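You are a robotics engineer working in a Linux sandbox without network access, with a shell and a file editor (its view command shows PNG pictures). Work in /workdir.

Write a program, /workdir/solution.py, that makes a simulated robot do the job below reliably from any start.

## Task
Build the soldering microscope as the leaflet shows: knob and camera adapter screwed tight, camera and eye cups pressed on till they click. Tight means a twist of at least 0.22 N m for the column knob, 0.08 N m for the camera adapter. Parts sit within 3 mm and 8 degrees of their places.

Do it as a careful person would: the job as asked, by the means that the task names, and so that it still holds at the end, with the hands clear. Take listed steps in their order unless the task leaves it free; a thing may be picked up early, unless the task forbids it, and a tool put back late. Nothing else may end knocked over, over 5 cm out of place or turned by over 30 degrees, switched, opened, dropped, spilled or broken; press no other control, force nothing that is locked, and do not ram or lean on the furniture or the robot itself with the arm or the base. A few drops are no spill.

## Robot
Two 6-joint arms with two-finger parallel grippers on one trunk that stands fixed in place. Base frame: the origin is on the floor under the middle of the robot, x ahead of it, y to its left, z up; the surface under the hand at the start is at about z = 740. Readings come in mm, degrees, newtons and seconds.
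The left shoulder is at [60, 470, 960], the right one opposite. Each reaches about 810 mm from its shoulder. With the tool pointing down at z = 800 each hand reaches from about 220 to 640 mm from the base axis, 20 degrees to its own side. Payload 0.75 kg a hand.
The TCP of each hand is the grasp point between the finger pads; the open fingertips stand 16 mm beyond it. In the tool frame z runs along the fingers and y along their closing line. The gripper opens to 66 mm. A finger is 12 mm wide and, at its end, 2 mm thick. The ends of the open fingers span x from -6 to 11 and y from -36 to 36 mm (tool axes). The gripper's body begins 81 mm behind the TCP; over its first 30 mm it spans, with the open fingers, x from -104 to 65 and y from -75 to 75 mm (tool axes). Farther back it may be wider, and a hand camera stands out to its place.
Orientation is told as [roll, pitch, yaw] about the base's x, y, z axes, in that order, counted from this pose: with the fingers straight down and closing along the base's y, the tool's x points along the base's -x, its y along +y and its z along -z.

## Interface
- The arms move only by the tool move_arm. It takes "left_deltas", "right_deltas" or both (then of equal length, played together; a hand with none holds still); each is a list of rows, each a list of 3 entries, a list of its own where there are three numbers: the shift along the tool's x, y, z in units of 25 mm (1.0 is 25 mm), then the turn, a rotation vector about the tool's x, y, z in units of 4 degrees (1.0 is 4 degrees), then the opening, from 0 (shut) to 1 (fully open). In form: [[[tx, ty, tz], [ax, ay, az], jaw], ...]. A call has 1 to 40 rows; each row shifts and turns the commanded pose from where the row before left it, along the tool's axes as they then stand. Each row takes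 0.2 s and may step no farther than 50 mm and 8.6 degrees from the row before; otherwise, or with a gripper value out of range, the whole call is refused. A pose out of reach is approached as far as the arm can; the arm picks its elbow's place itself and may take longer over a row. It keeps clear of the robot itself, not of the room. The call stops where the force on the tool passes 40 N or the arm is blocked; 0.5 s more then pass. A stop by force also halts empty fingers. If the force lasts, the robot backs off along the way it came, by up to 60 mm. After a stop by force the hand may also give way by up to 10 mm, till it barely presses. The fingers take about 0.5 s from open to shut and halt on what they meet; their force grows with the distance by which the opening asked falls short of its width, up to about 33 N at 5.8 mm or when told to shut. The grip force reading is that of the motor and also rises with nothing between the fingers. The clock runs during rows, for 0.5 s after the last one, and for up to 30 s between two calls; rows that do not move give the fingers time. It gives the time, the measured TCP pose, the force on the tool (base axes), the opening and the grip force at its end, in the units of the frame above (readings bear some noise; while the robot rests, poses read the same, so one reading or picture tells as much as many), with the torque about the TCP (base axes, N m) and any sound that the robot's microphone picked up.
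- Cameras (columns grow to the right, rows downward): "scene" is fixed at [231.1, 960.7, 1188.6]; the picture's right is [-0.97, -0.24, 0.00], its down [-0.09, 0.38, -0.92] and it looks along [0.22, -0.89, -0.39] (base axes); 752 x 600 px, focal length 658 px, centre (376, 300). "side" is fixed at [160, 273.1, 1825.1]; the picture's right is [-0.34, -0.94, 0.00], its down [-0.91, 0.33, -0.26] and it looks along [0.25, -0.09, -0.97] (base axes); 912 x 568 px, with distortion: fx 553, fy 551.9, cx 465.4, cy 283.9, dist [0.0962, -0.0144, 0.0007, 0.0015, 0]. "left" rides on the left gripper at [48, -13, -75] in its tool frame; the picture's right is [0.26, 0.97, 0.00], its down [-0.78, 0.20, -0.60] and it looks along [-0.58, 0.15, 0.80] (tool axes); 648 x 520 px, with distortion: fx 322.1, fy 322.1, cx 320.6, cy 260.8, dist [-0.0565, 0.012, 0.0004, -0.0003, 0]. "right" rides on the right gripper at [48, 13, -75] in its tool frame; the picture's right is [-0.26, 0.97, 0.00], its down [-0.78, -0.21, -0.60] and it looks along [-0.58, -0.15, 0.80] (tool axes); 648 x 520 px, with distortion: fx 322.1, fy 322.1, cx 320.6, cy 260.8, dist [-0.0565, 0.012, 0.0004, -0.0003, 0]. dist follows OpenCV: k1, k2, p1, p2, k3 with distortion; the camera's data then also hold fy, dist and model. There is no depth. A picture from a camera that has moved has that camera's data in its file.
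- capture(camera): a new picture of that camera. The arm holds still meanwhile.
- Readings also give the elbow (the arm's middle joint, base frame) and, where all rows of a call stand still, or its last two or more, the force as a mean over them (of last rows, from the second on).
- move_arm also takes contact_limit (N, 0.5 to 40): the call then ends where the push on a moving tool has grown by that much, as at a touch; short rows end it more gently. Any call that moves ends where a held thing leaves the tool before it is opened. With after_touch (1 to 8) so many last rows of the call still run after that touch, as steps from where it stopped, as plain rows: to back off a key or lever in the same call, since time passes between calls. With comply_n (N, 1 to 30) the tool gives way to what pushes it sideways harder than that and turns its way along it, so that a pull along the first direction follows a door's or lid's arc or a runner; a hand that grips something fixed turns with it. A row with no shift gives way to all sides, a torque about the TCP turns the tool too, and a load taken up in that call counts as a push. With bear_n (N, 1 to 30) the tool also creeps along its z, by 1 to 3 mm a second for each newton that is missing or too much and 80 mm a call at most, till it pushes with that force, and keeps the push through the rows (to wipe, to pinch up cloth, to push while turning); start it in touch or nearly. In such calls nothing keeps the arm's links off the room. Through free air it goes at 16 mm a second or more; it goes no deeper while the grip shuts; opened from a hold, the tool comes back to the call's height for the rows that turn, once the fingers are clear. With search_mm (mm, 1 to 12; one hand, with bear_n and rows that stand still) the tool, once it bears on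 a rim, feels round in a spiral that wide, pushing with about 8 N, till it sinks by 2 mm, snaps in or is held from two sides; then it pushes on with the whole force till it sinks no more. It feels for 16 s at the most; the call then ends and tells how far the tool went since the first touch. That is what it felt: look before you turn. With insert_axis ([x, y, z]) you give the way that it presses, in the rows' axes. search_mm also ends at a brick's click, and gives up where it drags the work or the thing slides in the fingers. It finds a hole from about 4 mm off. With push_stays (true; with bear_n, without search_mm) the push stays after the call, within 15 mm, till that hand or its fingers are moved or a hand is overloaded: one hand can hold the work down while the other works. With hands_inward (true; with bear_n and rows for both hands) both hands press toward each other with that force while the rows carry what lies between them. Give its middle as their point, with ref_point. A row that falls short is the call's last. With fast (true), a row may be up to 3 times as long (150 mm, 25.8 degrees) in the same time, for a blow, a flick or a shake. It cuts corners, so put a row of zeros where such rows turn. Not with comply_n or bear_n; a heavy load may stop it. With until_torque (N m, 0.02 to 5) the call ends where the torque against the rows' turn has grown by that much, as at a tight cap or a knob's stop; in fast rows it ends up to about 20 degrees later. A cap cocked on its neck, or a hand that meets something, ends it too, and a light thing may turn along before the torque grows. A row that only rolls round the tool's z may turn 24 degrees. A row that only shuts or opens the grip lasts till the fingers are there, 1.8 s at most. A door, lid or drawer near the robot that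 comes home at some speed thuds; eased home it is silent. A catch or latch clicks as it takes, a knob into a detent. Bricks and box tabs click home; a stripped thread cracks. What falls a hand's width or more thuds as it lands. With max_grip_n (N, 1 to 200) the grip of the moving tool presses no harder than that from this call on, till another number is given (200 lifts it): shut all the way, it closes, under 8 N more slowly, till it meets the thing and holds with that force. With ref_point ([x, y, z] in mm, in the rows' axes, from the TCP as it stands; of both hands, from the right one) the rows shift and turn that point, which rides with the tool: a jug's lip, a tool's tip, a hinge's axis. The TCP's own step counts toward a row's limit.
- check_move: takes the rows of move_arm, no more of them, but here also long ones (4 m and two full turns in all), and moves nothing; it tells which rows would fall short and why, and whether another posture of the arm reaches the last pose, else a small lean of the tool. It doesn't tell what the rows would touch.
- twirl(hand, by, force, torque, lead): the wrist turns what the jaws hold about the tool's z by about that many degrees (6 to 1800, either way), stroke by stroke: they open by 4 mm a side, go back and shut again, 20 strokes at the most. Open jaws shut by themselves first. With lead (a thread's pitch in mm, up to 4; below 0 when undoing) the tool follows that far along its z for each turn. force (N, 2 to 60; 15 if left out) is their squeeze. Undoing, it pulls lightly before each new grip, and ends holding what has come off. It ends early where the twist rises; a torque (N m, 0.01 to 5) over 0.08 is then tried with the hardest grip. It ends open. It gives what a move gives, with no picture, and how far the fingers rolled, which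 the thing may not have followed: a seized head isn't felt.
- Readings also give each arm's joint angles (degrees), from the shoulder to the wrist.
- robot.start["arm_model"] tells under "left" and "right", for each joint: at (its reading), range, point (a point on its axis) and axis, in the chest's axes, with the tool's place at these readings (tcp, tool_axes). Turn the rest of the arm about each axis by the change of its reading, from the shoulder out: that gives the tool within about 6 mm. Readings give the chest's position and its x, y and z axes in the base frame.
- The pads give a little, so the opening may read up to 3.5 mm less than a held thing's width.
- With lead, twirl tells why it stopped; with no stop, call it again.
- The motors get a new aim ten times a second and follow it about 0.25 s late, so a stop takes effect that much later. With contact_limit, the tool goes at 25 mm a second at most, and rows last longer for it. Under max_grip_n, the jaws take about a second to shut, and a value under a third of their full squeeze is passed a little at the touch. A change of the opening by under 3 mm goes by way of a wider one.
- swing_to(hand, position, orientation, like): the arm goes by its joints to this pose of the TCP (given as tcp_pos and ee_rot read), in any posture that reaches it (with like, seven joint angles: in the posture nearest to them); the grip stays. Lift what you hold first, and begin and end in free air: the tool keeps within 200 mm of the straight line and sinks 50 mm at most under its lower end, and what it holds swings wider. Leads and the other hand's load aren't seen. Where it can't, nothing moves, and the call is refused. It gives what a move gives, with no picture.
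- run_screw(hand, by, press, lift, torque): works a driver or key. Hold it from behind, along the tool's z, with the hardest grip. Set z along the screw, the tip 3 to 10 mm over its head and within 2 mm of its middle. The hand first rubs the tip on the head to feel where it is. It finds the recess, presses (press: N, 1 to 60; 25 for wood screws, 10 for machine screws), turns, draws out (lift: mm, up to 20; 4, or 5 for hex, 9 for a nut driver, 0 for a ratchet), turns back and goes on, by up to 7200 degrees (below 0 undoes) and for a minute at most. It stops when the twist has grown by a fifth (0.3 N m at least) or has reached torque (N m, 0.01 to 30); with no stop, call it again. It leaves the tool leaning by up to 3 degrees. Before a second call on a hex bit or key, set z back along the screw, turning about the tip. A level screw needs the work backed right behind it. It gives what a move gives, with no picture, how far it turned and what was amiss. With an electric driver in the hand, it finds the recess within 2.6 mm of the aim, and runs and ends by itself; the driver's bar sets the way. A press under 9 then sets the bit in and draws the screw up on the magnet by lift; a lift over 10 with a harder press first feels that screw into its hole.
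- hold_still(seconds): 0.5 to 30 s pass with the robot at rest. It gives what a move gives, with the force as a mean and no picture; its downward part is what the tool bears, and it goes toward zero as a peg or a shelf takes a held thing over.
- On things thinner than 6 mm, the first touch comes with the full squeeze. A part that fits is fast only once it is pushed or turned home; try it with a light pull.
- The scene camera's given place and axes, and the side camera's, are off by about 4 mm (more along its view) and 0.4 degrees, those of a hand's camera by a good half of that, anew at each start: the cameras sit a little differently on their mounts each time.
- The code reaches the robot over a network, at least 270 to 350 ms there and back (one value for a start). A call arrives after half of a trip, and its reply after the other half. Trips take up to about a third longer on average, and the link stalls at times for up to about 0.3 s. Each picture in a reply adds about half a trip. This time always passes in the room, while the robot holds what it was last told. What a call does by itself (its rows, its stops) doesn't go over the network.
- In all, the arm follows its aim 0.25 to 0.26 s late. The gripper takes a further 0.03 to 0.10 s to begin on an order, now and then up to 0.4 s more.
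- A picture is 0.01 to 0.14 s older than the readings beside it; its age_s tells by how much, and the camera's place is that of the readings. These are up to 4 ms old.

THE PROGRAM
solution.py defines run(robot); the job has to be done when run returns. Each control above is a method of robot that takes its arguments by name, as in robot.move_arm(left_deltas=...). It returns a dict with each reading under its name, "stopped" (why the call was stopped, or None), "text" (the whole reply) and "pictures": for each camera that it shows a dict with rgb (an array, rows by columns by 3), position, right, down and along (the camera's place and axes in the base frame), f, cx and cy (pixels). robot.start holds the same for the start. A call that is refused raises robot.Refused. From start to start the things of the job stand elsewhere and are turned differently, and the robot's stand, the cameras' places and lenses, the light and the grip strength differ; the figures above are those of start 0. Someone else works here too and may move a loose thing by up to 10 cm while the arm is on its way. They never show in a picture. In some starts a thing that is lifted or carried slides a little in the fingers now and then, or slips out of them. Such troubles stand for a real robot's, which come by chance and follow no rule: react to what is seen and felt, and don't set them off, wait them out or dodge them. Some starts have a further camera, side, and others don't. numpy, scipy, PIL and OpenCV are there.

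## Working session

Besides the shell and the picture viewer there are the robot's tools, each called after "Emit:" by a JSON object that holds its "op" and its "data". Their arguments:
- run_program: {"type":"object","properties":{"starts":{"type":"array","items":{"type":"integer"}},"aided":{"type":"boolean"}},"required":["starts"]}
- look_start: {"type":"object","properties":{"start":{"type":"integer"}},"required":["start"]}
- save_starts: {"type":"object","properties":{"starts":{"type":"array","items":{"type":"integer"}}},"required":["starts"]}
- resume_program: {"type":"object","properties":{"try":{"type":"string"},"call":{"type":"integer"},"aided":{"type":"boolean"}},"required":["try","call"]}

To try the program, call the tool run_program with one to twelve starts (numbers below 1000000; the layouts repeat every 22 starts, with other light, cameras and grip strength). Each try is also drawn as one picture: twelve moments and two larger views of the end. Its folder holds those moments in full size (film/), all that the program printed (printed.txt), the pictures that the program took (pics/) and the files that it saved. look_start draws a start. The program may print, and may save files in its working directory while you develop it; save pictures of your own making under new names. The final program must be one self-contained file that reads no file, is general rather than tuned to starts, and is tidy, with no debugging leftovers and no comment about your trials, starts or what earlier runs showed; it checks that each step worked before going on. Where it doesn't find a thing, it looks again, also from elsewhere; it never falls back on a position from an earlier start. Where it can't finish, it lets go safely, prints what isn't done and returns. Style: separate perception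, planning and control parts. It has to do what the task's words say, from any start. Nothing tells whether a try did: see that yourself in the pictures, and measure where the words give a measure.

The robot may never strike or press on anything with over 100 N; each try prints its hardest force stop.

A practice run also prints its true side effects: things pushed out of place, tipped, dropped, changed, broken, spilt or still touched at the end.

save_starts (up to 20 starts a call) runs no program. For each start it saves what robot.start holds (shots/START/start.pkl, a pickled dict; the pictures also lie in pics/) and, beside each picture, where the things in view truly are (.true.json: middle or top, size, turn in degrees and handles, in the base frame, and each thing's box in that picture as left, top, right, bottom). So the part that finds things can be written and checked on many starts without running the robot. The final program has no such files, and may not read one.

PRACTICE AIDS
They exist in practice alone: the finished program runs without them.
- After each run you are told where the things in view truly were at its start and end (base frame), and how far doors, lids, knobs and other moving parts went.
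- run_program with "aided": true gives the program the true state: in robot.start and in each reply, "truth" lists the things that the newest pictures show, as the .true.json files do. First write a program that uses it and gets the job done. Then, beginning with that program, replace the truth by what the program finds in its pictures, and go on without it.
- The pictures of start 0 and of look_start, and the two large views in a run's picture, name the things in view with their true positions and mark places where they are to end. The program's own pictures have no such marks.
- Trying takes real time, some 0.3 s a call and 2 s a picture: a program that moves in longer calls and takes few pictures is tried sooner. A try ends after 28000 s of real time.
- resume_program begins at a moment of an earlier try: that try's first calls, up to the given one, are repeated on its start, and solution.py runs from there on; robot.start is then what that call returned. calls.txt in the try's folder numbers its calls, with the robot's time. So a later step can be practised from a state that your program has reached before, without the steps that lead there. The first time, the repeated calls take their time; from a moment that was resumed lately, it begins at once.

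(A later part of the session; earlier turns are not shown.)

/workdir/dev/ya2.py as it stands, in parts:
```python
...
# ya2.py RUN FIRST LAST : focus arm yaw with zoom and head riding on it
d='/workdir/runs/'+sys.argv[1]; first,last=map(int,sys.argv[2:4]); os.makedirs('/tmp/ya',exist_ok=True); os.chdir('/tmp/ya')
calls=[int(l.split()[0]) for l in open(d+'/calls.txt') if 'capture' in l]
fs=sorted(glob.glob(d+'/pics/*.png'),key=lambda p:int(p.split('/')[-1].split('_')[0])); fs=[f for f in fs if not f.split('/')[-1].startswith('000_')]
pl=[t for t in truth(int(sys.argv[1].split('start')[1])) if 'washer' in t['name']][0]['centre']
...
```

Emit:
{"op": "run_program", "data": {"starts": [133,136,137,138,140,142,143,146,147,149,150,151], "aided": false}}

```text
start 133: the program ran to its end; ended at 2691 s after 902 calls; force stops 0; side effects: none; picture: runs/033_start133/film.png
truly, at the start (base frame, mm): blue stage plate middle [387.0, 394.0, 753.0], turned 170.0 degrees; stage clip middle [341.0, 242.0, 753.0], turned 132.0 degrees; stage clip middle [320.0, 67.0, 751.0], turned -128.0 degrees; yellow spot lamp middle [451.0, 201.0, 782.0], turned -71.0 degrees; yellow spot lamp middle [532.0, -209.0, 782.0], turned 165.0 degrees; ring light middle [594.0, 189.0, 761.0], turned -96.0 degrees; red guard lens middle [442.0, -126.0, 758.0], turned -37.0 degrees; brass spacer sleeve middle [521.0, -104.0, 760.0], turned 127.0 degrees; focus arm middle [560.0, 421.0, 771.0], turned 23.0 degrees; black column washer middle [372.0, -222.0, 758.0], turned -90.0 degrees; zoom body middle [632.0, -133.0, 788.0], turned 178.0 degrees; prism head middle [658.0, -218.0, 781.0], turned -177.0 degrees; eyepiece middle [315.0, 172.0, 764.0], turned -10.0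 degrees; eyepiece middle [531.0, -439.0, 765.0], turned -8.0 degrees; column knob middle [467.0, -352.0, 761.0], turned -9.0 degrees; camera adapter middle [644.0, -348.0, 768.0], turned 149.0 degrees
truly, at the end (base frame, mm): blue stage plate middle [503.0, 39.0, 767.0], turned -90.0 degrees; stage clip middle [526.0, 5.0, 775.0], turned -90.0 degrees; stage clip middle [526.0, 73.0, 775.0], turned -90.0 degrees; yellow spot lamp middle [503.0, 105.0, 800.0], turned -88.0 degrees; yellow spot lamp middle [503.0, -27.0, 800.0], turned 88.0 degrees; ring light middle [541.0, 38.0, 871.0], turned -89.0 degrees; red guard lens middle [503.0, 37.0, 874.0], turned -14.0 degrees; brass spacer sleeve middle [601.0, 39.0, 894.0], turned 120.0 degrees; focus arm middle [544.0, 38.0, 927.0], turned -89.0 degrees; black column washer middle [602.0, 39.0, 951.0], turned 14.0 degrees; zoom body middle [504.0, 37.0, 930.0], turned -163.0 degrees; prism head middle [496.0, 37.0, 993.0], turned -91.0 degrees; eyepiece middle [470.0, 4.0, 1020.0], turned 170.0 degrees; eyepiece middle [471.0, 70.0, 1020.0], turned -7.0 degrees; column knob middle [601.0, 39.0, 965.0], turned 29.0 degrees; camera adapter middle [516.0, 36.0, 1012.0], turned 144.0 degrees
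The microscope is built.

start 136: the program ran to its end; ended at 962 s after 343 calls; force stops 0; side effects: none; picture: runs/033_start136/film.png
truly, at the start (base frame, mm): blue stage plate middle [397.0, 331.0, 753.0], turned -27.0 degrees; stage clip middle [558.0, 355.0, 748.0], turned 71.0 degrees; stage clip middle [637.0, 356.0, 748.0], turned 101.0 degrees; yellow spot lamp middle [351.0, -20.0, 782.0], turned 41.0 degrees; yellow spot lamp middle [715.0, -286.0, 773.0], turned -142.0 degrees; ring light middle [629.0, 128.0, 761.0], turned 153.0 degrees; red guard lens middle [723.0, -199.0, 750.0], turned 22.0 degrees; brass spacer sleeve middle [474.0, -372.0, 760.0], turned 2.0 degrees; focus arm middle [563.0, 275.0, 771.0], turned -90.0 degrees; black column washer middle [372.0, -322.0, 758.0], turned -90.0 degrees; zoom body middle [510.0, -223.0, 788.0], turned 120.0 degrees; prism head middle [573.0, -387.0, 781.0], turned -13.0 degrees; eyepiece middle [374.0, -160.0, 773.0], turned 161.0 degrees; eyepiece middle [317.0, -214.0, 764.0], turned -107.0 degrees; column knob middle [316.0, -402.0, 752.0], turned -114.0 degrees; camera adapter middle [522.0, -521.0, 759.0], turned 116.0 degrees
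truly, at the end (base frame, mm): blue stage plate middle [503.0, -60.0, 767.0], turned 90.0 degrees; stage clip middle [526.0, -94.0, 775.0], turned -90.0 degrees; stage clip middle [526.0, -27.0, 775.0], turned -89.0 degrees; yellow spot lamp middle [504.0, -126.0, 800.0], turned 86.0 degrees; yellow spot lamp middle [502.0, 11.0, 800.0], turned 110.0 degrees; ring light middle [629.0, 128.0, 761.0], turned 153.0 degrees; red guard lens middle [723.0, -199.0, 750.0], turned 22.0 degrees; brass spacer sleeve middle [474.0, -372.0, 760.0], turned 2.0 degrees; focus arm middle [563.0, 275.0, 771.0], turned -90.0 degrees; black column washer middle [372.0, -322.0, 758.0], turned -90.0 degrees; zoom body middle [510.0, -223.0, 788.0], turned 120.0 degrees; prism head middle [573.0, -387.0, 781.0], turned -13.0 degrees; eyepiece middle [374.0, -160.0, 773.0], turned 161.0 degrees; eyepiece middle [317.0, -214.0, 764.0], turned -107.0 degrees; column knob middle [316.0, -402.0, 752.0], turned -114.0 degrees; camera adapter middle [522.0, -521.0, 759.0], turned 116.0 degrees
Trying again: the spot lamp does not sit right.
Trying again: the left arm cannot reach that far.
Trying again: the left arm cannot reach that far.
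Trying again: the left arm cannot reach that far.
Trying again: the left arm cannot reach that far.
Trying again: the left arm cannot reach that far.
Trying again: the left arm cannot reach that far.
Trying again: the left arm cannot reach that far.
Giving up: the spot lamp could not be fitted.
Not fitted: spot lamp, ring light, guard lens, spacer sleeve, focus arm, column washer, column knob, zoom body, prism head, camera adapter, camera, eyepiece, eyepiece, eye cup, eye cup.

start 137: the program ran to its end; ended at 2929 s after 999 calls; force stops 0; side effects: none; picture: runs/033_start137/film.png
truly, at the start (base frame, mm): blue stage plate middle [332.0, 407.0, 752.0], turned 100.0 degrees; stage clip middle [336.0, 250.0, 757.0], turned -68.0 degrees; stage clip middle [437.0, 302.0, 757.0], turned 135.0 degrees; yellow spot lamp middle [679.0, -138.0, 773.0], turned 83.0 degrees; yellow spot lamp middle [454.0, -307.0, 782.0], turned -74.0 degrees; ring light middle [560.0, 255.0, 761.0], turned -90.0 degrees; red guard lens middle [513.0, -208.0, 758.0], turned -104.0 degrees; brass spacer sleeve middle [397.0, -404.0, 751.0], turned 155.0 degrees; focus arm middle [552.0, 479.0, 768.0], turned -159.0 degrees; black column washer middle [372.0, -222.0, 758.0], turned -90.0 degrees; zoom body middle [585.0, -106.0, 788.0], turned 55.0 degrees; prism head middle [626.0, -324.0, 781.0], turned -115.0 degrees; eyepiece middle [315.0, -227.0, 764.0], turned 2.0 degrees; eyepiece middle [349.0, -19.0, 773.0], turned 171.0 degrees; column knob middle [345.0, -104.0, 761.0], turned 96.0 degrees; camera adapter middle [334.0, -379.0, 759.0], turned -127.0 degrees
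truly, at the end (base frame, mm): blue stage plate middle [505.0, 42.0, 767.0], turned 90.0 degrees; stage clip middle [528.0, 75.0, 775.0], turned -89.0 degrees; stage clip middle [527.0, 7.0, 775.0], turned -90.0 degrees; yellow spot lamp middle [505.0, 107.0, 800.0], turned -89.0 degrees; yellow spot lamp middle [505.0, -24.0, 800.0], turned 90.0 degrees; ring light middle [542.0, 42.0, 871.0], turned -91.0 degrees; red guard lens middle [505.0, 43.0, 874.0], turned -15.0 degrees; brass spacer sleeve middle [603.0, 41.0, 894.0], turned -22.0 degrees; focus arm middle [546.0, 43.0, 927.0], turned -92.0 degrees; black column washer middle [603.0, 41.0, 951.0], turned 51.0 degrees; zoom body middle [505.0, 45.0, 930.0], turned 13.0 degrees; prism head middle [498.0, 45.0, 993.0], turned -89.0 degrees; eyepiece middle [472.0, 11.0, 1020.0], turned -16.0 degrees; eyepiece middle [471.0, 77.0, 1020.0], turned -158.0 degrees; column knob middle [602.0, 41.0, 965.0], turned -74.0 degrees; camera adapter middle [517.0, 45.0, 1012.0], turned 106.0 degrees
Trying again: the stage plate does not go in.
Trying again: the zoom body is not where it was.
The microscope is built.

start 138: the program ran to its end; ended at 2775 s after 944 calls; force stops 0; side effects: none; picture: runs/033_start138/film.png
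truly, at the start (base frame, mm): blue stage plate middle [388.0, 246.0, 753.0], turned 72.0 degrees; stage clip middle [328.0, -41.0, 751.0], turned 54.0 degrees; stage clip middle [692.0, 147.0, 748.0], turned -160.0 degrees; yellow spot lamp middle [381.0, -274.0, 782.0], turned 154.0 degrees; yellow spot lamp middle [342.0, -121.0, 782.0], turned -140.0 degrees; ring light middle [560.0, 105.0, 761.0], turned -90.0 degrees; red guard lens middle [457.0, -368.0, 758.0], turned -31.0 degrees; brass spacer sleeve middle [315.0, -293.0, 751.0], turned -88.0 degrees; focus arm middle [540.0, 288.0, 771.0], turned 158.0 degrees; black column washer middle [372.0, -372.0, 758.0], turned -90.0 degrees; zoom body middle [532.0, -259.0, 788.0], turned 7.0 degrees; prism head middle [595.0, -533.0, 776.0], turned -22.0 degrees; eyepiece middle [705.0, -384.0, 764.0], turned 176.0 degrees; eyepiece middle [352.0, -189.0, 773.0], turned -13.0 degrees; column knob middle [631.0, -361.0, 761.0], turned -16.0 degrees; camera adapter middle [558.0, -330.0, 768.0], turned 37.0 degrees
truly, at the end (base frame, mm): blue stage plate middle [503.0, -110.0, 767.0], turned 90.0 degrees; stage clip middle [527.0, -144.0, 775.0], turned -90.0 degrees; stage clip middle [526.0, -76.0, 775.0], turned -90.0 degrees; yellow spot lamp middle [504.0, -44.0, 800.0], turned -86.0 degrees; yellow spot lamp middle [503.0, -176.0, 800.0], turned 89.0 degrees; ring light middle [541.0, -111.0, 871.0], turned -89.0 degrees; red guard lens middle [503.0, -111.0, 874.0], turned 0.0 degrees; brass spacer sleeve middle [601.0, -110.0, 894.0], turned 168.0 degrees; focus arm middle [544.0, -111.0, 927.0], turned -90.0 degrees; black column washer middle [602.0, -111.0, 951.0], turned 86.0 degrees; zoom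 body middle [504.0, -111.0, 930.0], turned 7.0 degrees; prism head middle [497.0, -111.0, 993.0], turned -90.0 degrees; eyepiece middle [471.0, -78.0, 1020.0], turned 91.0 degrees; eyepiece middle [471.0, -144.0, 1020.0], turned 136.0 degrees; column knob middle [601.0, -110.0, 965.0], turned -105.0 degrees; camera adapter middle [516.0, -111.0, 1012.0], turned 162.0 degrees
The microscope is built.

start 140: the program ran to its end; ended at 2559 s after 842 calls; force stops 0; side effects: none; picture: runs/033_start140/film.png
truly, at the start (base frame, mm): blue stage plate middle [310.0, 164.0, 753.0], turned -85.0 degrees; stage clip middle [271.0, -152.0, 752.0], turned -108.0 degrees; stage clip middle [612.0, -85.0, 757.0], turned 104.0 degrees; yellow spot lamp middle [421.0, 30.0, 782.0], turned -135.0 degrees; yellow spot lamp middle [663.0, -309.0, 773.0], turned -118.0 degrees; ring light middle [542.0, 47.0, 761.0], turned 133.0 degrees; red guard lens middle [430.0, -443.0, 758.0], turned 54.0 degrees; brass spacer sleeve middle [467.0, -517.0, 760.0], turned 7.0 degrees; focus arm middle [499.0, 233.0, 768.0], turned 163.0 degrees; black column washer middle [322.0, -472.0, 758.0], turned -90.0 degrees; zoom body middle [635.0, -431.0, 779.0], turned -103.0 degrees; prism head middle [542.0, -462.0, 781.0], turned 89.0 degrees; eyepiece middle [514.0, -80.0, 773.0], turned -166.0 degrees; eyepiece middle [486.0, -739.0, 755.0], turned -175.0 degrees; column knob middle [678.0, -527.0, 752.0], turned -28.0 degrees; camera adapter middle [580.0, -578.0, 768.0], turned -167.0 degrees
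truly, at the end (base frame, mm): blue stage plate middle [453.0, -210.0, 767.0], turned -90.0 degrees; stage clip middle [476.0, -245.0, 775.0], turned -89.0 degrees; stage clip middle [476.0, -176.0, 775.0], turned -90.0 degrees; yellow spot lamp middle [453.0, -276.0, 800.0], turned 90.0 degrees; yellow spot lamp middle [453.0, -145.0, 800.0], turned -90.0 degrees; ring light middle [491.0, -211.0, 871.0], turned -90.0 degrees; red guard lens middle [452.0, -210.0, 874.0], turned 166.0 degrees; brass spacer sleeve middle [551.0, -211.0, 894.0], turned 15.0 degrees; focus arm middle [494.0, -210.0, 927.0], turned -91.0 degrees; black column washer middle [551.0, -211.0, 951.0], turned 32.0 degrees; zoom body middle [453.0, -209.0, 930.0], turned 154.0 degrees; prism head middle [446.0, -209.0, 993.0], turned -90.0 degrees; eyepiece middle [420.0, -177.0, 1020.0], turned 137.0 degrees; eyepiece middle [420.0, -243.0, 1020.0], turned -121.0 degrees; column knob middle [551.0, -211.0, 965.0], turned -37.0 degrees; camera adapter middle [466.0, -209.0, 1012.0], turned -119.0 degrees
The microscope is built.

start 142: the program ran to its end; ended at 2594 s after 885 calls; force stops 0; side effects: none; picture: runs/033_start142/film.png
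truly, at the start (base frame, mm): blue stage plate middle [381.0, 314.0, 753.0], turned -174.0 degrees; stage clip middle [616.0, 170.0, 757.0], turned -18.0 degrees; stage clip middle [358.0, 121.0, 757.0], turned 77.0 degrees; yellow spot lamp middle [481.0, 163.0, 782.0], turned -164.0 degrees; yellow spot lamp middle [420.0, -243.0, 782.0], turned 1.0 degrees; ring light middle [560.0, 255.0, 761.0], turned -90.0 degrees; red guard lens middle [594.0, -193.0, 758.0], turned 23.0 degrees; brass spacer sleeve middle [315.0, -325.0, 751.0], turned -178.0 degrees; focus arm middle [591.0, 419.0, 771.0], turned 42.0 degrees; black column washer middle [372.0, -222.0, 758.0], turned -90.0 degrees; zoom body middle [689.0, -87.0, 783.0], turned 4.0 degrees; prism head middle [610.0, -324.0, 781.0], turned -50.0 degrees; eyepiece middle [690.0, -204.0, 764.0], turned -3.0 degrees; eyepiece middle [313.0, -58.0, 764.0], turned -168.0 degrees; column knob middle [509.0, -378.0, 752.0], turned -78.0 degrees; camera adapter middle [469.0, -308.0, 768.0], turned -89.0 degrees
truly, at the end (base frame, mm): blue stage plate middle [504.0, 39.0, 767.0], turned -90.0 degrees; stage clip middle [527.0, 4.0, 775.0], turned -90.0 degrees; stage clip middle [527.0, 72.0, 775.0], turned -89.0 degrees; yellow spot lamp middle [504.0, 105.0, 800.0], turned -90.0 degrees; yellow spot lamp middle [504.0, -27.0, 800.0], turned 90.0 degrees; ring light middle [542.0, 38.0, 871.0], turned -90.0 degrees; red guard lens middle [504.0, 39.0, 874.0], turned 130.0 degrees; brass spacer sleeve middle [602.0, 38.0, 894.0], turned -36.0 degrees; focus arm middle [545.0, 38.0, 927.0], turned -90.0 degrees; black column washer middle [602.0, 38.0, 951.0], turned -8.0 degrees; zoom body middle [505.0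, 38.0, 930.0], turned 1.0 degrees; prism head middle [498.0, 38.0, 993.0], turned -90.0 degrees; eyepiece middle [472.0, 71.0, 1020.0], turned -39.0 degrees; eyepiece middle [472.0, 5.0, 1020.0], turned 132.0 degrees; column knob middle [602.0, 38.0, 965.0], turned 129.0 degrees; camera adapter middle [517.0, 38.0, 1012.0], turned -122.0 degrees
The microscope is built.

start 143: the program ran to its end; ended at 2820 s after 962 calls; force stops 0; side effects: none; picture: runs/033_start143/film.png
truly, at the start (base frame, mm): blue stage plate middle [334.0, 195.0, 753.0], turned 138.0 degrees; stage clip middle [395.0, 318.0, 748.0], turned 144.0 degrees; stage clip middle [303.0, -17.0, 757.0], turned 27.0 degrees; yellow spot lamp middle [657.0, -111.0, 751.0], turned -84.0 degrees; yellow spot lamp middle [304.0, -299.0, 782.0], turned -99.0 degrees; ring light middle [585.0, 80.0, 761.0], turned -170.0 degrees; red guard lens middle [450.0, -432.0, 758.0], turned 81.0 degrees; brass spacer sleeve middle [308.0, -502.0, 760.0], turned -88.0 degrees; focus arm middle [495.0, 285.0, 772.0], turned -8.0 degrees; black column washer middle [322.0, -372.0, 758.0], turned -90.0 degrees; zoom body middle [688.0, -310.0, 769.0], turned 93.0 degrees; prism head middle [563.0, -410.0, 781.0], turned -90.0 degrees; eyepiece middle [400.0, -294.0, 773.0], turned -30.0 degrees; eyepiece middle [488.0, 27.0, 773.0], turned -47.0 degrees; column knob middle [427.0, -520.0, 758.0], turned -87.0 degrees; camera adapter middle [639.0, -498.0, 756.0], turned -87.0 degrees
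truly, at the end (base frame, mm): blue stage plate middle [453.0, -111.0, 767.0], turned -90.0 degrees; stage clip middle [476.0, -77.0, 775.0], turned -90.0 degrees; stage clip middle [477.0, -144.0, 775.0], turned -90.0 degrees; yellow spot lamp middle [454.0, -45.0, 800.0], turned -89.0 degrees; yellow spot lamp middle [454.0, -176.0, 800.0], turned 89.0 degrees; ring light middle [492.0, -111.0, 871.0], turned -89.0 degrees; red guard lens middle [454.0, -112.0, 874.0], turned -163.0 degrees; brass spacer sleeve middle [552.0, -111.0, 894.0], turned 155.0 degrees; focus arm middle [495.0, -110.0, 927.0], turned -90.0 degrees; black column washer middle [552.0, -111.0, 951.0], turned 73.0 degrees; zoom body middle [454.0, -110.0, 930.0], turned 75.0 degrees; prism head middle [447.0, -110.0, 993.0], turned -90.0 degrees; eyepiece middle [421.0, -143.0, 1020.0], turned -57.0 degrees; eyepiece middle [421.0, -77.0, 1020.0], turned 44.0 degrees; column knob middle [552.0, -110.0, 965.0], turned 14.0 degrees; camera adapter middle [467.0, -110.0, 1012.0], turned -5.0 degrees
Trying again: the spot lamp is not where it was.
The microscope is built.

start 146: the program ran to its end; ended at 2857 s after 977 calls; force stops 0; side effects: none; picture: runs/033_start146/film.png
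truly, at the start (base frame, mm): blue stage plate middle [418.0, 389.0, 753.0], turned 178.0 degrees; stage clip middle [371.0, 261.0, 757.0], turned 105.0 degrees; stage clip middle [353.0, 197.0, 757.0], turned -74.0 degrees; yellow spot lamp middle [446.0, 155.0, 782.0], turned 172.0 degrees; yellow spot lamp middle [568.0, 181.0, 782.0], turned 10.0 degrees; ring light middle [560.0, 255.0, 761.0], turned -90.0 degrees; red guard lens middle [346.0, -372.0, 755.0], turned 46.0 degrees; brass spacer sleeve middle [592.0, -329.0, 760.0], turned -126.0 degrees; focus arm middle [586.0, 450.0, 769.0], turned -87.0 degrees; black column washer middle [372.0, -222.0, 758.0], turned -90.0 degrees; zoom body middle [510.0, -349.0, 788.0], turned -45.0 degrees; prism head middle [635.0, -222.0, 781.0], turned -16.0 degrees; eyepiece middle [311.0, -117.0, 764.0], turned -141.0 degrees; eyepiece middle [522.0, -204.0, 773.0], turned 47.0 degrees; column knob middle [461.0, -247.0, 761.0], turned 18.0 degrees; camera adapter middle [436.0, -168.0, 768.0], turned 69.0 degrees
truly, at the end (base frame, mm): blue stage plate middle [504.0, 40.0, 767.0], turned -90.0 degrees; stage clip middle [528.0, 75.0, 775.0], turned -90.0 degrees; stage clip middle [528.0, 7.0, 775.0], turned -90.0 degrees; yellow spot lamp middle [504.0, -25.0, 800.0], turned 91.0 degrees; yellow spot lamp middle [505.0, 107.0, 800.0], turned -90.0 degrees; ring light middle [542.0, 42.0, 871.0], turned -91.0 degrees; red guard lens middle [504.0, 42.0, 874.0], turned 132.0 degrees; brass spacer sleeve middle [603.0, 40.0, 894.0], turned -172.0 degrees; focus arm middle [546.0, 43.0, 927.0], turned -93.0 degrees; black column washer middle [603.0, 40.0, 951.0], turned -174.0 degrees; zoom body middle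 [505.0, 45.0, 930.0], turned 138.0 degrees; prism head middle [498.0, 45.0, 993.0], turned -89.0 degrees; eyepiece middle [472.0, 77.0, 1020.0], turned -139.0 degrees; eyepiece middle [473.0, 11.0, 1020.0], turned -18.0 degrees; column knob middle [603.0, 41.0, 965.0], turned -15.0 degrees; camera adapter middle [518.0, 45.0, 1012.0], turned -156.0 degrees
Trying again: the focus arm is not where it was.
Trying again: the zoom body does not go in.
Trying again: the right arm cannot reach that far.
The microscope is built.

start 147: the program ran to its end; ended at 2573 s after 916 calls; force stops 0; side effects: none; picture: runs/033_start147/film.png
truly, at the start (base frame, mm): blue stage plate middle [366.0, 391.0, 753.0], turned -104.0 degrees; stage clip middle [331.0, 21.0, 757.0], turned -80.0 degrees; stage clip middle [336.0, 223.0, 752.0], turned 151.0 degrees; yellow spot lamp middle [442.0, 219.0, 782.0], turned -140.0 degrees; yellow spot lamp middle [426.0, -255.0, 782.0], turned 110.0 degrees; ring light middle [560.0, 255.0, 761.0], turned -90.0 degrees; red guard lens middle [453.0, -158.0, 758.0], turned 75.0 degrees; brass spacer sleeve middle [364.0, -280.0, 760.0], turned -84.0 degrees; focus arm middle [609.0, 453.0, 769.0], turned 62.0 degrees; black column washer middle [372.0, -222.0, 758.0], turned -90.0 degrees; zoom body middle [611.0, -139.0, 788.0], turned -177.0 degrees; prism head middle [579.0, -330.0, 781.0], turned 174.0 degrees; eyepiece middle [315.0, -352.0, 764.0], turned -57.0 degrees; eyepiece middle [391.0, -83.0, 773.0], turned 99.0 degrees; column knob middle [463.0, -353.0, 761.0], turned 21.0 degrees; camera adapter middle [702.0, -282.0, 759.0], turned -96.0 degrees
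truly, at the end (base frame, mm): blue stage plate middle [504.0, 39.0, 767.0], turned 90.0 degrees; stage clip middle [527.0, 4.0, 775.0], turned -90.0 degrees; stage clip middle [527.0, 72.0, 775.0], turned -90.0 degrees; yellow spot lamp middle [504.0, 105.0, 800.0], turned -90.0 degrees; yellow spot lamp middle [504.0, -27.0, 800.0], turned 90.0 degrees; ring light middle [542.0, 39.0, 871.0], turned -91.0 degrees; red guard lens middle [504.0, 40.0, 874.0], turned 63.0 degrees; brass spacer sleeve middle [602.0, 38.0, 894.0], turned 87.0 degrees; focus arm middle [545.0, 38.0, 927.0], turned -90.0 degrees; black column washer middle [602.0, 38.0, 951.0], turned 18.0 degrees; zoom body middle [505.0, 38.0, 930.0], turned 135.0 degrees; prism head middle [498.0, 38.0, 993.0], turned -90.0 degrees; eyepiece middle [472.0, 71.0, 1020.0], turned -176.0 degrees; eyepiece middle [471.0, 5.0, 1020.0], turned -115.0 degrees; column knob middle [602.0, 39.0, 965.0], turned -107.0 degrees; camera adapter middle [517.0, 38.0, 1012.0], turned -10.0 degrees
The microscope is built.

start 149: the program ran to its end; ended at 1350 s after 494 calls; force stops 0; side effects: none; picture: runs/033_start149/film.png
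truly, at the start (base frame, mm): blue stage plate middle [390.0, 341.0, 753.0], turned 127.0 degrees; stage clip middle [356.0, 131.0, 757.0], turned -177.0 degrees; stage clip middle [310.0, 275.0, 748.0], turned 18.0 degrees; yellow spot lamp middle [406.0, 231.0, 782.0], turned 30.0 degrees; yellow spot lamp middle [608.0, -324.0, 782.0], turned -93.0 degrees; ring light middle [560.0, 155.0, 761.0], turned -90.0 degrees; red guard lens middle [522.0, -250.0, 758.0], turned -39.0 degrees; brass spacer sleeve middle [432.0, -353.0, 760.0], turned 106.0 degrees; focus arm middle [593.0, 361.0, 769.0], turned 153.0 degrees; black column washer middle [372.0, -322.0, 758.0], turned -90.0 degrees; zoom body middle [762.0, -324.0, 779.0], turned -91.0 degrees; prism head middle [501.0, -531.0, 772.0], turned 71.0 degrees; eyepiece middle [694.0, -246.0, 764.0], turned -86.0 degrees; eyepiece middle [658.0, -420.0, 773.0], turned -13.0 degrees; column knob middle [515.0, -366.0, 761.0], turned -7.0 degrees; camera adapter middle [363.0, -540.0, 759.0], turned 126.0 degrees
truly, at the end (base frame, mm): blue stage plate middle [503.0, -60.0, 767.0], turned -90.0 degrees; stage clip middle [527.0, -94.0, 775.0], turned -90.0 degrees; stage clip middle [526.0, -26.0, 775.0], turned -90.0 degrees; yellow spot lamp middle [503.0, 6.0, 800.0], turned -91.0 degrees; yellow spot lamp middle [504.0, -126.0, 800.0], turned 92.0 degrees; ring light middle [542.0, -64.0, 870.0], turned -86.0 degrees; red guard lens middle [504.0, -66.0, 873.0], turned -36.0 degrees; brass spacer sleeve middle [601.0, -60.0, 894.0], turned -151.0 degrees; focus arm middle [545.0, -53.0, 926.0], turned -97.0 degrees; black column washer middle [372.0, -322.0, 758.0], turned -90.0 degrees; zoom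 body middle [762.0, -324.0, 779.0], turned -91.0 degrees; prism head middle [501.0, -531.0, 772.0], turned 71.0 degrees; eyepiece middle [694.0, -246.0, 764.0], turned -86.0 degrees; eyepiece middle [658.0, -420.0, 773.0], turned -13.0 degrees; column knob middle [515.0, -366.0, 761.0], turned -7.0 degrees; camera adapter middle [363.0, -540.0, 759.0], turned 126.0 degrees
Trying again: the guard lens is not where it was.
Trying again: the focus arm is not where it was.
Trying again: the focus arm does not sit right.
Trying again: the fingers have not closed on the focus arm.
Trying again: the fingers have not closed on the focus arm.
Trying again: the fingers have not closed on the focus arm.
Trying again: the fingers have not closed on the focus arm.
Trying again: the fingers have not closed on the focus arm.
Trying again: the fingers have not closed on the focus arm.
Giving up: the focus arm could not be fitted.
Not fitted: focus arm, column washer, column knob, zoom body, prism head, camera adapter, camera, eyepiece, eyepiece, eye cup, eye cup.

start 150: the program ran to its end; ended at 2582 s after 894 calls; force stops 0; side effects: none; picture: runs/033_start150/film.png
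truly, at the start (base frame, mm): blue stage plate middle [334.0, 172.0, 753.0], turned 86.0 degrees; stage clip middle [379.0, 341.0, 748.0], turned -144.0 degrees; stage clip middle [314.0, -68.0, 757.0], turned -176.0 degrees; yellow spot lamp middle [392.0, 58.0, 782.0], turned 23.0 degrees; yellow spot lamp middle [538.0, 27.0, 782.0], turned 97.0 degrees; ring light middle [510.0, 105.0, 761.0], turned -90.0 degrees; red guard lens middle [377.0, -533.0, 754.0], turned 135.0 degrees; brass spacer sleeve middle [277.0, -173.0, 756.0], turned -23.0 degrees; focus arm middle [542.0, 301.0, 771.0], turned 158.0 degrees; black column washer middle [322.0, -372.0, 758.0], turned -90.0 degrees; zoom body middle [582.0, -283.0, 788.0], turned -176.0 degrees; prism head middle [560.0, -478.0, 781.0], turned 101.0 degrees; eyepiece middle [262.0, -331.0, 764.0], turned 164.0 degrees; eyepiece middle [429.0, -288.0, 773.0], turned -37.0 degrees; column knob middle [494.0, -330.0, 761.0], turned -167.0 degrees; camera adapter middle [261.0, -447.0, 759.0], turned 122.0 degrees
truly, at the end (base frame, mm): blue stage plate middle [453.0, -110.0, 767.0], turned 90.0 degrees; stage clip middle [477.0, -76.0, 775.0], turned -90.0 degrees; stage clip middle [476.0, -143.0, 775.0], turned -91.0 degrees; yellow spot lamp middle [454.0, -175.0, 800.0], turned 88.0 degrees; yellow spot lamp middle [454.0, -44.0, 800.0], turned -90.0 degrees; ring light middle [491.0, -110.0, 871.0], turned -90.0 degrees; red guard lens middle [454.0, -110.0, 874.0], turned -49.0 degrees; brass spacer sleeve middle [552.0, -110.0, 894.0], turned -109.0 degrees; focus arm middle [495.0, -108.0, 927.0], turned -92.0 degrees; black column washer middle [552.0, -110.0, 951.0], turned -147.0 degrees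; zoom body middle [454.0, -107.0, 930.0], turned -175.0 degrees; prism head middle [447.0, -107.0, 993.0], turned -90.0 degrees; eyepiece middle [421.0, -74.0, 1020.0], turned -107.0 degrees; eyepiece middle [421.0, -140.0, 1020.0], turned -53.0 degrees; column knob middle [552.0, -110.0, 965.0], turned 117.0 degrees; camera adapter middle [467.0, -107.0, 1012.0], turned -24.0 degrees
The microscope is built.

start 151: the program ran to its end; ended at 1497 s after 554 calls; force stops 0; side effects: none; picture: runs/033_start151/film.png
truly, at the start (base frame, mm): blue stage plate middle [304.0, 210.0, 753.0], turned -66.0 degrees; stage clip middle [387.0, 63.0, 757.0], turned 92.0 degrees; stage clip middle [322.0, -48.0, 757.0], turned -140.0 degrees; yellow spot lamp middle [586.0, 24.0, 782.0], turned 72.0 degrees; yellow spot lamp middle [388.0, -509.0, 782.0], turned -44.0 degrees; ring light middle [510.0, 105.0, 761.0], turned -90.0 degrees; red guard lens middle [511.0, -250.0, 758.0], turned 114.0 degrees; brass spacer sleeve middle [321.0, -433.0, 760.0], turned -138.0 degrees; focus arm middle [461.0, 291.0, 771.0], turned -173.0 degrees; black column washer middle [322.0, -372.0, 758.0], turned -90.0 degrees; zoom body middle [687.0, -349.0, 779.0], turned -121.0 degrees; prism head middle [542.0, -367.0, 781.0], turned 50.0 degrees; eyepiece middle [358.0, -238.0, 773.0], turned -149.0 degrees; eyepiece middle [333.0, -302.0, 773.0], turned -17.0 degrees; column knob middle [443.0, -451.0, 761.0], turned 2.0 degrees; camera adapter middle [435.0, -364.0, 768.0], turned 103.0 degrees
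truly, at the end (base frame, mm): blue stage plate middle [454.0, -110.0, 767.0], turned 90.0 degrees; stage clip middle [478.0, -75.0, 775.0], turned -90.0 degrees; stage clip middle [478.0, -143.0, 775.0], turned -90.0 degrees; yellow spot lamp middle [455.0, -44.0, 800.0], turned -90.0 degrees; yellow spot lamp middle [455.0, -176.0, 800.0], turned 91.0 degrees; ring light middle [493.0, -118.0, 870.0], turned -81.0 degrees; red guard lens middle [456.0, -124.0, 873.0], turned 72.0 degrees; brass spacer sleeve middle [553.0, -109.0, 894.0], turned 102.0 degrees; focus arm middle [496.0, -108.0, 926.0], turned -92.0 degrees; black column washer middle [525.0, -560.0, 742.0], turned 167.0 degrees; zoom body middle [687.0, -349.0, 779.0], turned -121.0 degrees; prism head middle [542.0, -367.0, 781.0], turned 50.0 degrees; eyepiece middle [359.0, -238.0, 773.0], turned -149.0 degrees; eyepiece middle [334.0, -302.0, 773.0], turned -17.0 degrees; column knob middle [444.0, -451.0, 761.0], turned 2.0 degrees; camera adapter middle [436.0, -364.0, 768.0], turned 103.0 degrees
Trying again: the column washer does not go in.
Trying again: the column washer is not where it was.
Trying again: the column washer seems to lie where no hand can take it.
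Trying again: the column washer seems to lie where no hand can take it.
Trying again: the column washer seems to lie where no hand can take it.
Trying again: the column washer seems to lie where no hand can take it.
Trying again: the column washer seems to lie where no hand can take it.
Trying again: the column washer seems to lie where no hand can take it.
Giving up: the column washer could not be fitted.
Not fitted: column washer, column knob, zoom body, prism head, camera adapter, camera, eyepiece, eyepiece, eye cup, eye cup.
```

```bash
cd /workdir && cmp solution.py /tmp/solution_033.py && cat > dev/sheet.py <<'E'
import sys,glob,cv2,numpy as np
# sheet.py RUN out call call ... : montage of the pictures of these calls (or a-b ranges)
d='/workdir/runs/'+sys.argv[1]
calls=[int(l.split()[0]) for l in open(d+'/calls.txt') if 'capture' in l]
fs=sorted(glob.glob(d+'/pics/*.png'),key=lambda p:int(p.split('/')[-1].split('_')[0])); fs=[f for f in fs if not f.split('/')[-1].startswith('000_')]
want=[]
for a in sys.argv[3:]:
    lo,hi=(list(map(int,a.split('-')))*2)[:2]; want+=[(n,f) for n,f in zip(calls,fs) if lo<=n<=hi]
ims=[]
for n,f in want[:16]:
    im=cv2.resize(cv2.imread(f),(486,390)); cv2.putText(im,f'{n}{f.split("_")[-1][0]}',(6,26),0,0.9,(0,0,255),2); ims.append(im)
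while len(ims)%4: ims.append(ims[0]*0)
cv2.imwrite(sys.argv[2],np.vstack([np.hstack(ims[i:i+4]) for i in range(0,len(ims),4)]))
E
for s in 136 149 151; do echo == $s; awk '$4=="capture"{printf "%s ", $1}' runs/033_start$s/calls.txt | tr ' ' '\n' | tail -75 | tr '\n' ' '; echo; done
```

```text
== 136
97 101 102 105 108 112 114 119 122 125 129 131 134 135 137 138 141 142 147 148 151 154 159 162 167 169 172 177 179 182 183 185 186 188 189 195 196 199 203 207 209 212 213 215 216 218 219 225 226 229 233 237 239 244 247 251 255 257 260 261 263 264 266 267 273 274 276 278 283 292 302 311 320 329 337 
== 149
258 259 269 270 273 276 282 284 287 288 290 291 293 294 300 301 304 307 311 314 317 318 320 321 323 324 332 333 336 339 343 345 350 352 355 359 362 367 369 371 373 375 377 380 384 387 392 395 398 402 404 407 408 410 411 414 415 418 419 422 423 426 427 430 431 435 436 438 440 447 456 464 472 480 488 
== 151
379 382 387 389 394 397 400 405 407 410 411 413 414 417 418 422 423 426 427 429 430 433 434 437 438 441 442 446 447 449 452 455 459 462 465 466 468 469 472 473 477 478 482 483 487 488 492 493 497 500 505 507 509 511 513 515 517 519 521 523 525 527 529 531 533 535 537 539 541 543 545 547 549 551 553 
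```

```bash
cd /workdir && python3 dev/sheet.py 033_start136 /tmp/a.png 251-302 && python3 dev/sheet.py 033_start149 /tmp/b.png 402-456 && python3 dev/sheet.py 033_start151 /tmp/c.png 400-446 && python3 dev/sheet.py 033_start151 /tmp/d.png 447-505; sed -n 268,305p runs/033_start136/calls.txt | awk '{printf "%s:%s:%s ", $1,$2,substr($4,1,1)}'; echo; sed -n 428,460p runs/033_start149/calls.txt | awk '{printf "%s:%s:%s ", $1,$2,substr($4,1,1)}'; ls /tmp/[abcd].png
```

```text
268:747.7:m 269:749.5:m 270:751.4:m 271:753.3:m 272:755.9:m 273:756.3:c 274:756.8:c 275:762.9:m 276:763.3:c 277:773.5:m 278:773.9:c 279:794.1:m 280:798.6:m 281:800.4:m 282:804.1:m 283:804.4:c 284:808.8:m 285:810.9:m 286:813.1:m 287:814.8:m 288:817.5:m 289:820.0:m 290:821.9:m 291:825.6:m 292:825.9:c 293:830.3:m 294:834.0:m 295:836.0:m 296:838.2:m 297:840.1:m 298:842.8:m 299:845.3:m 300:847.1:m 301:850.8:m 302:851.2:c 303:855.5:m 304:857.5:m 305:859.7:m 
428:1158.0:m 429:1160.2:m 430:1160.6:c 431:1161.0:c 432:1165.0:m 433:1166.8:m 434:1169.4:m 435:1169.7:c 436:1170.2:c 437:1177.2:m 438:1177.5:c 439:1186.6:m 440:1186.9:c 441:1209.8:m 442:1211.3:m 443:1214.0:m 444:1220.3:m 445:1223.6:m 446:1227.3:m 447:1227.6:c 448:1232.3:m 449:1235.9:m 450:1237.9:m 451:1239.9:m 452:1241.7:m 453:1244.3:m 454:1246.8:m 455:1250.4:m 456:1250.7:c 457:1255.2:m 458:1257.2:m 459:1259.2:m 460:1261.9:m /tmp/a.png
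/tmp/b.png
/tmp/c.png
/tmp/d.png
```

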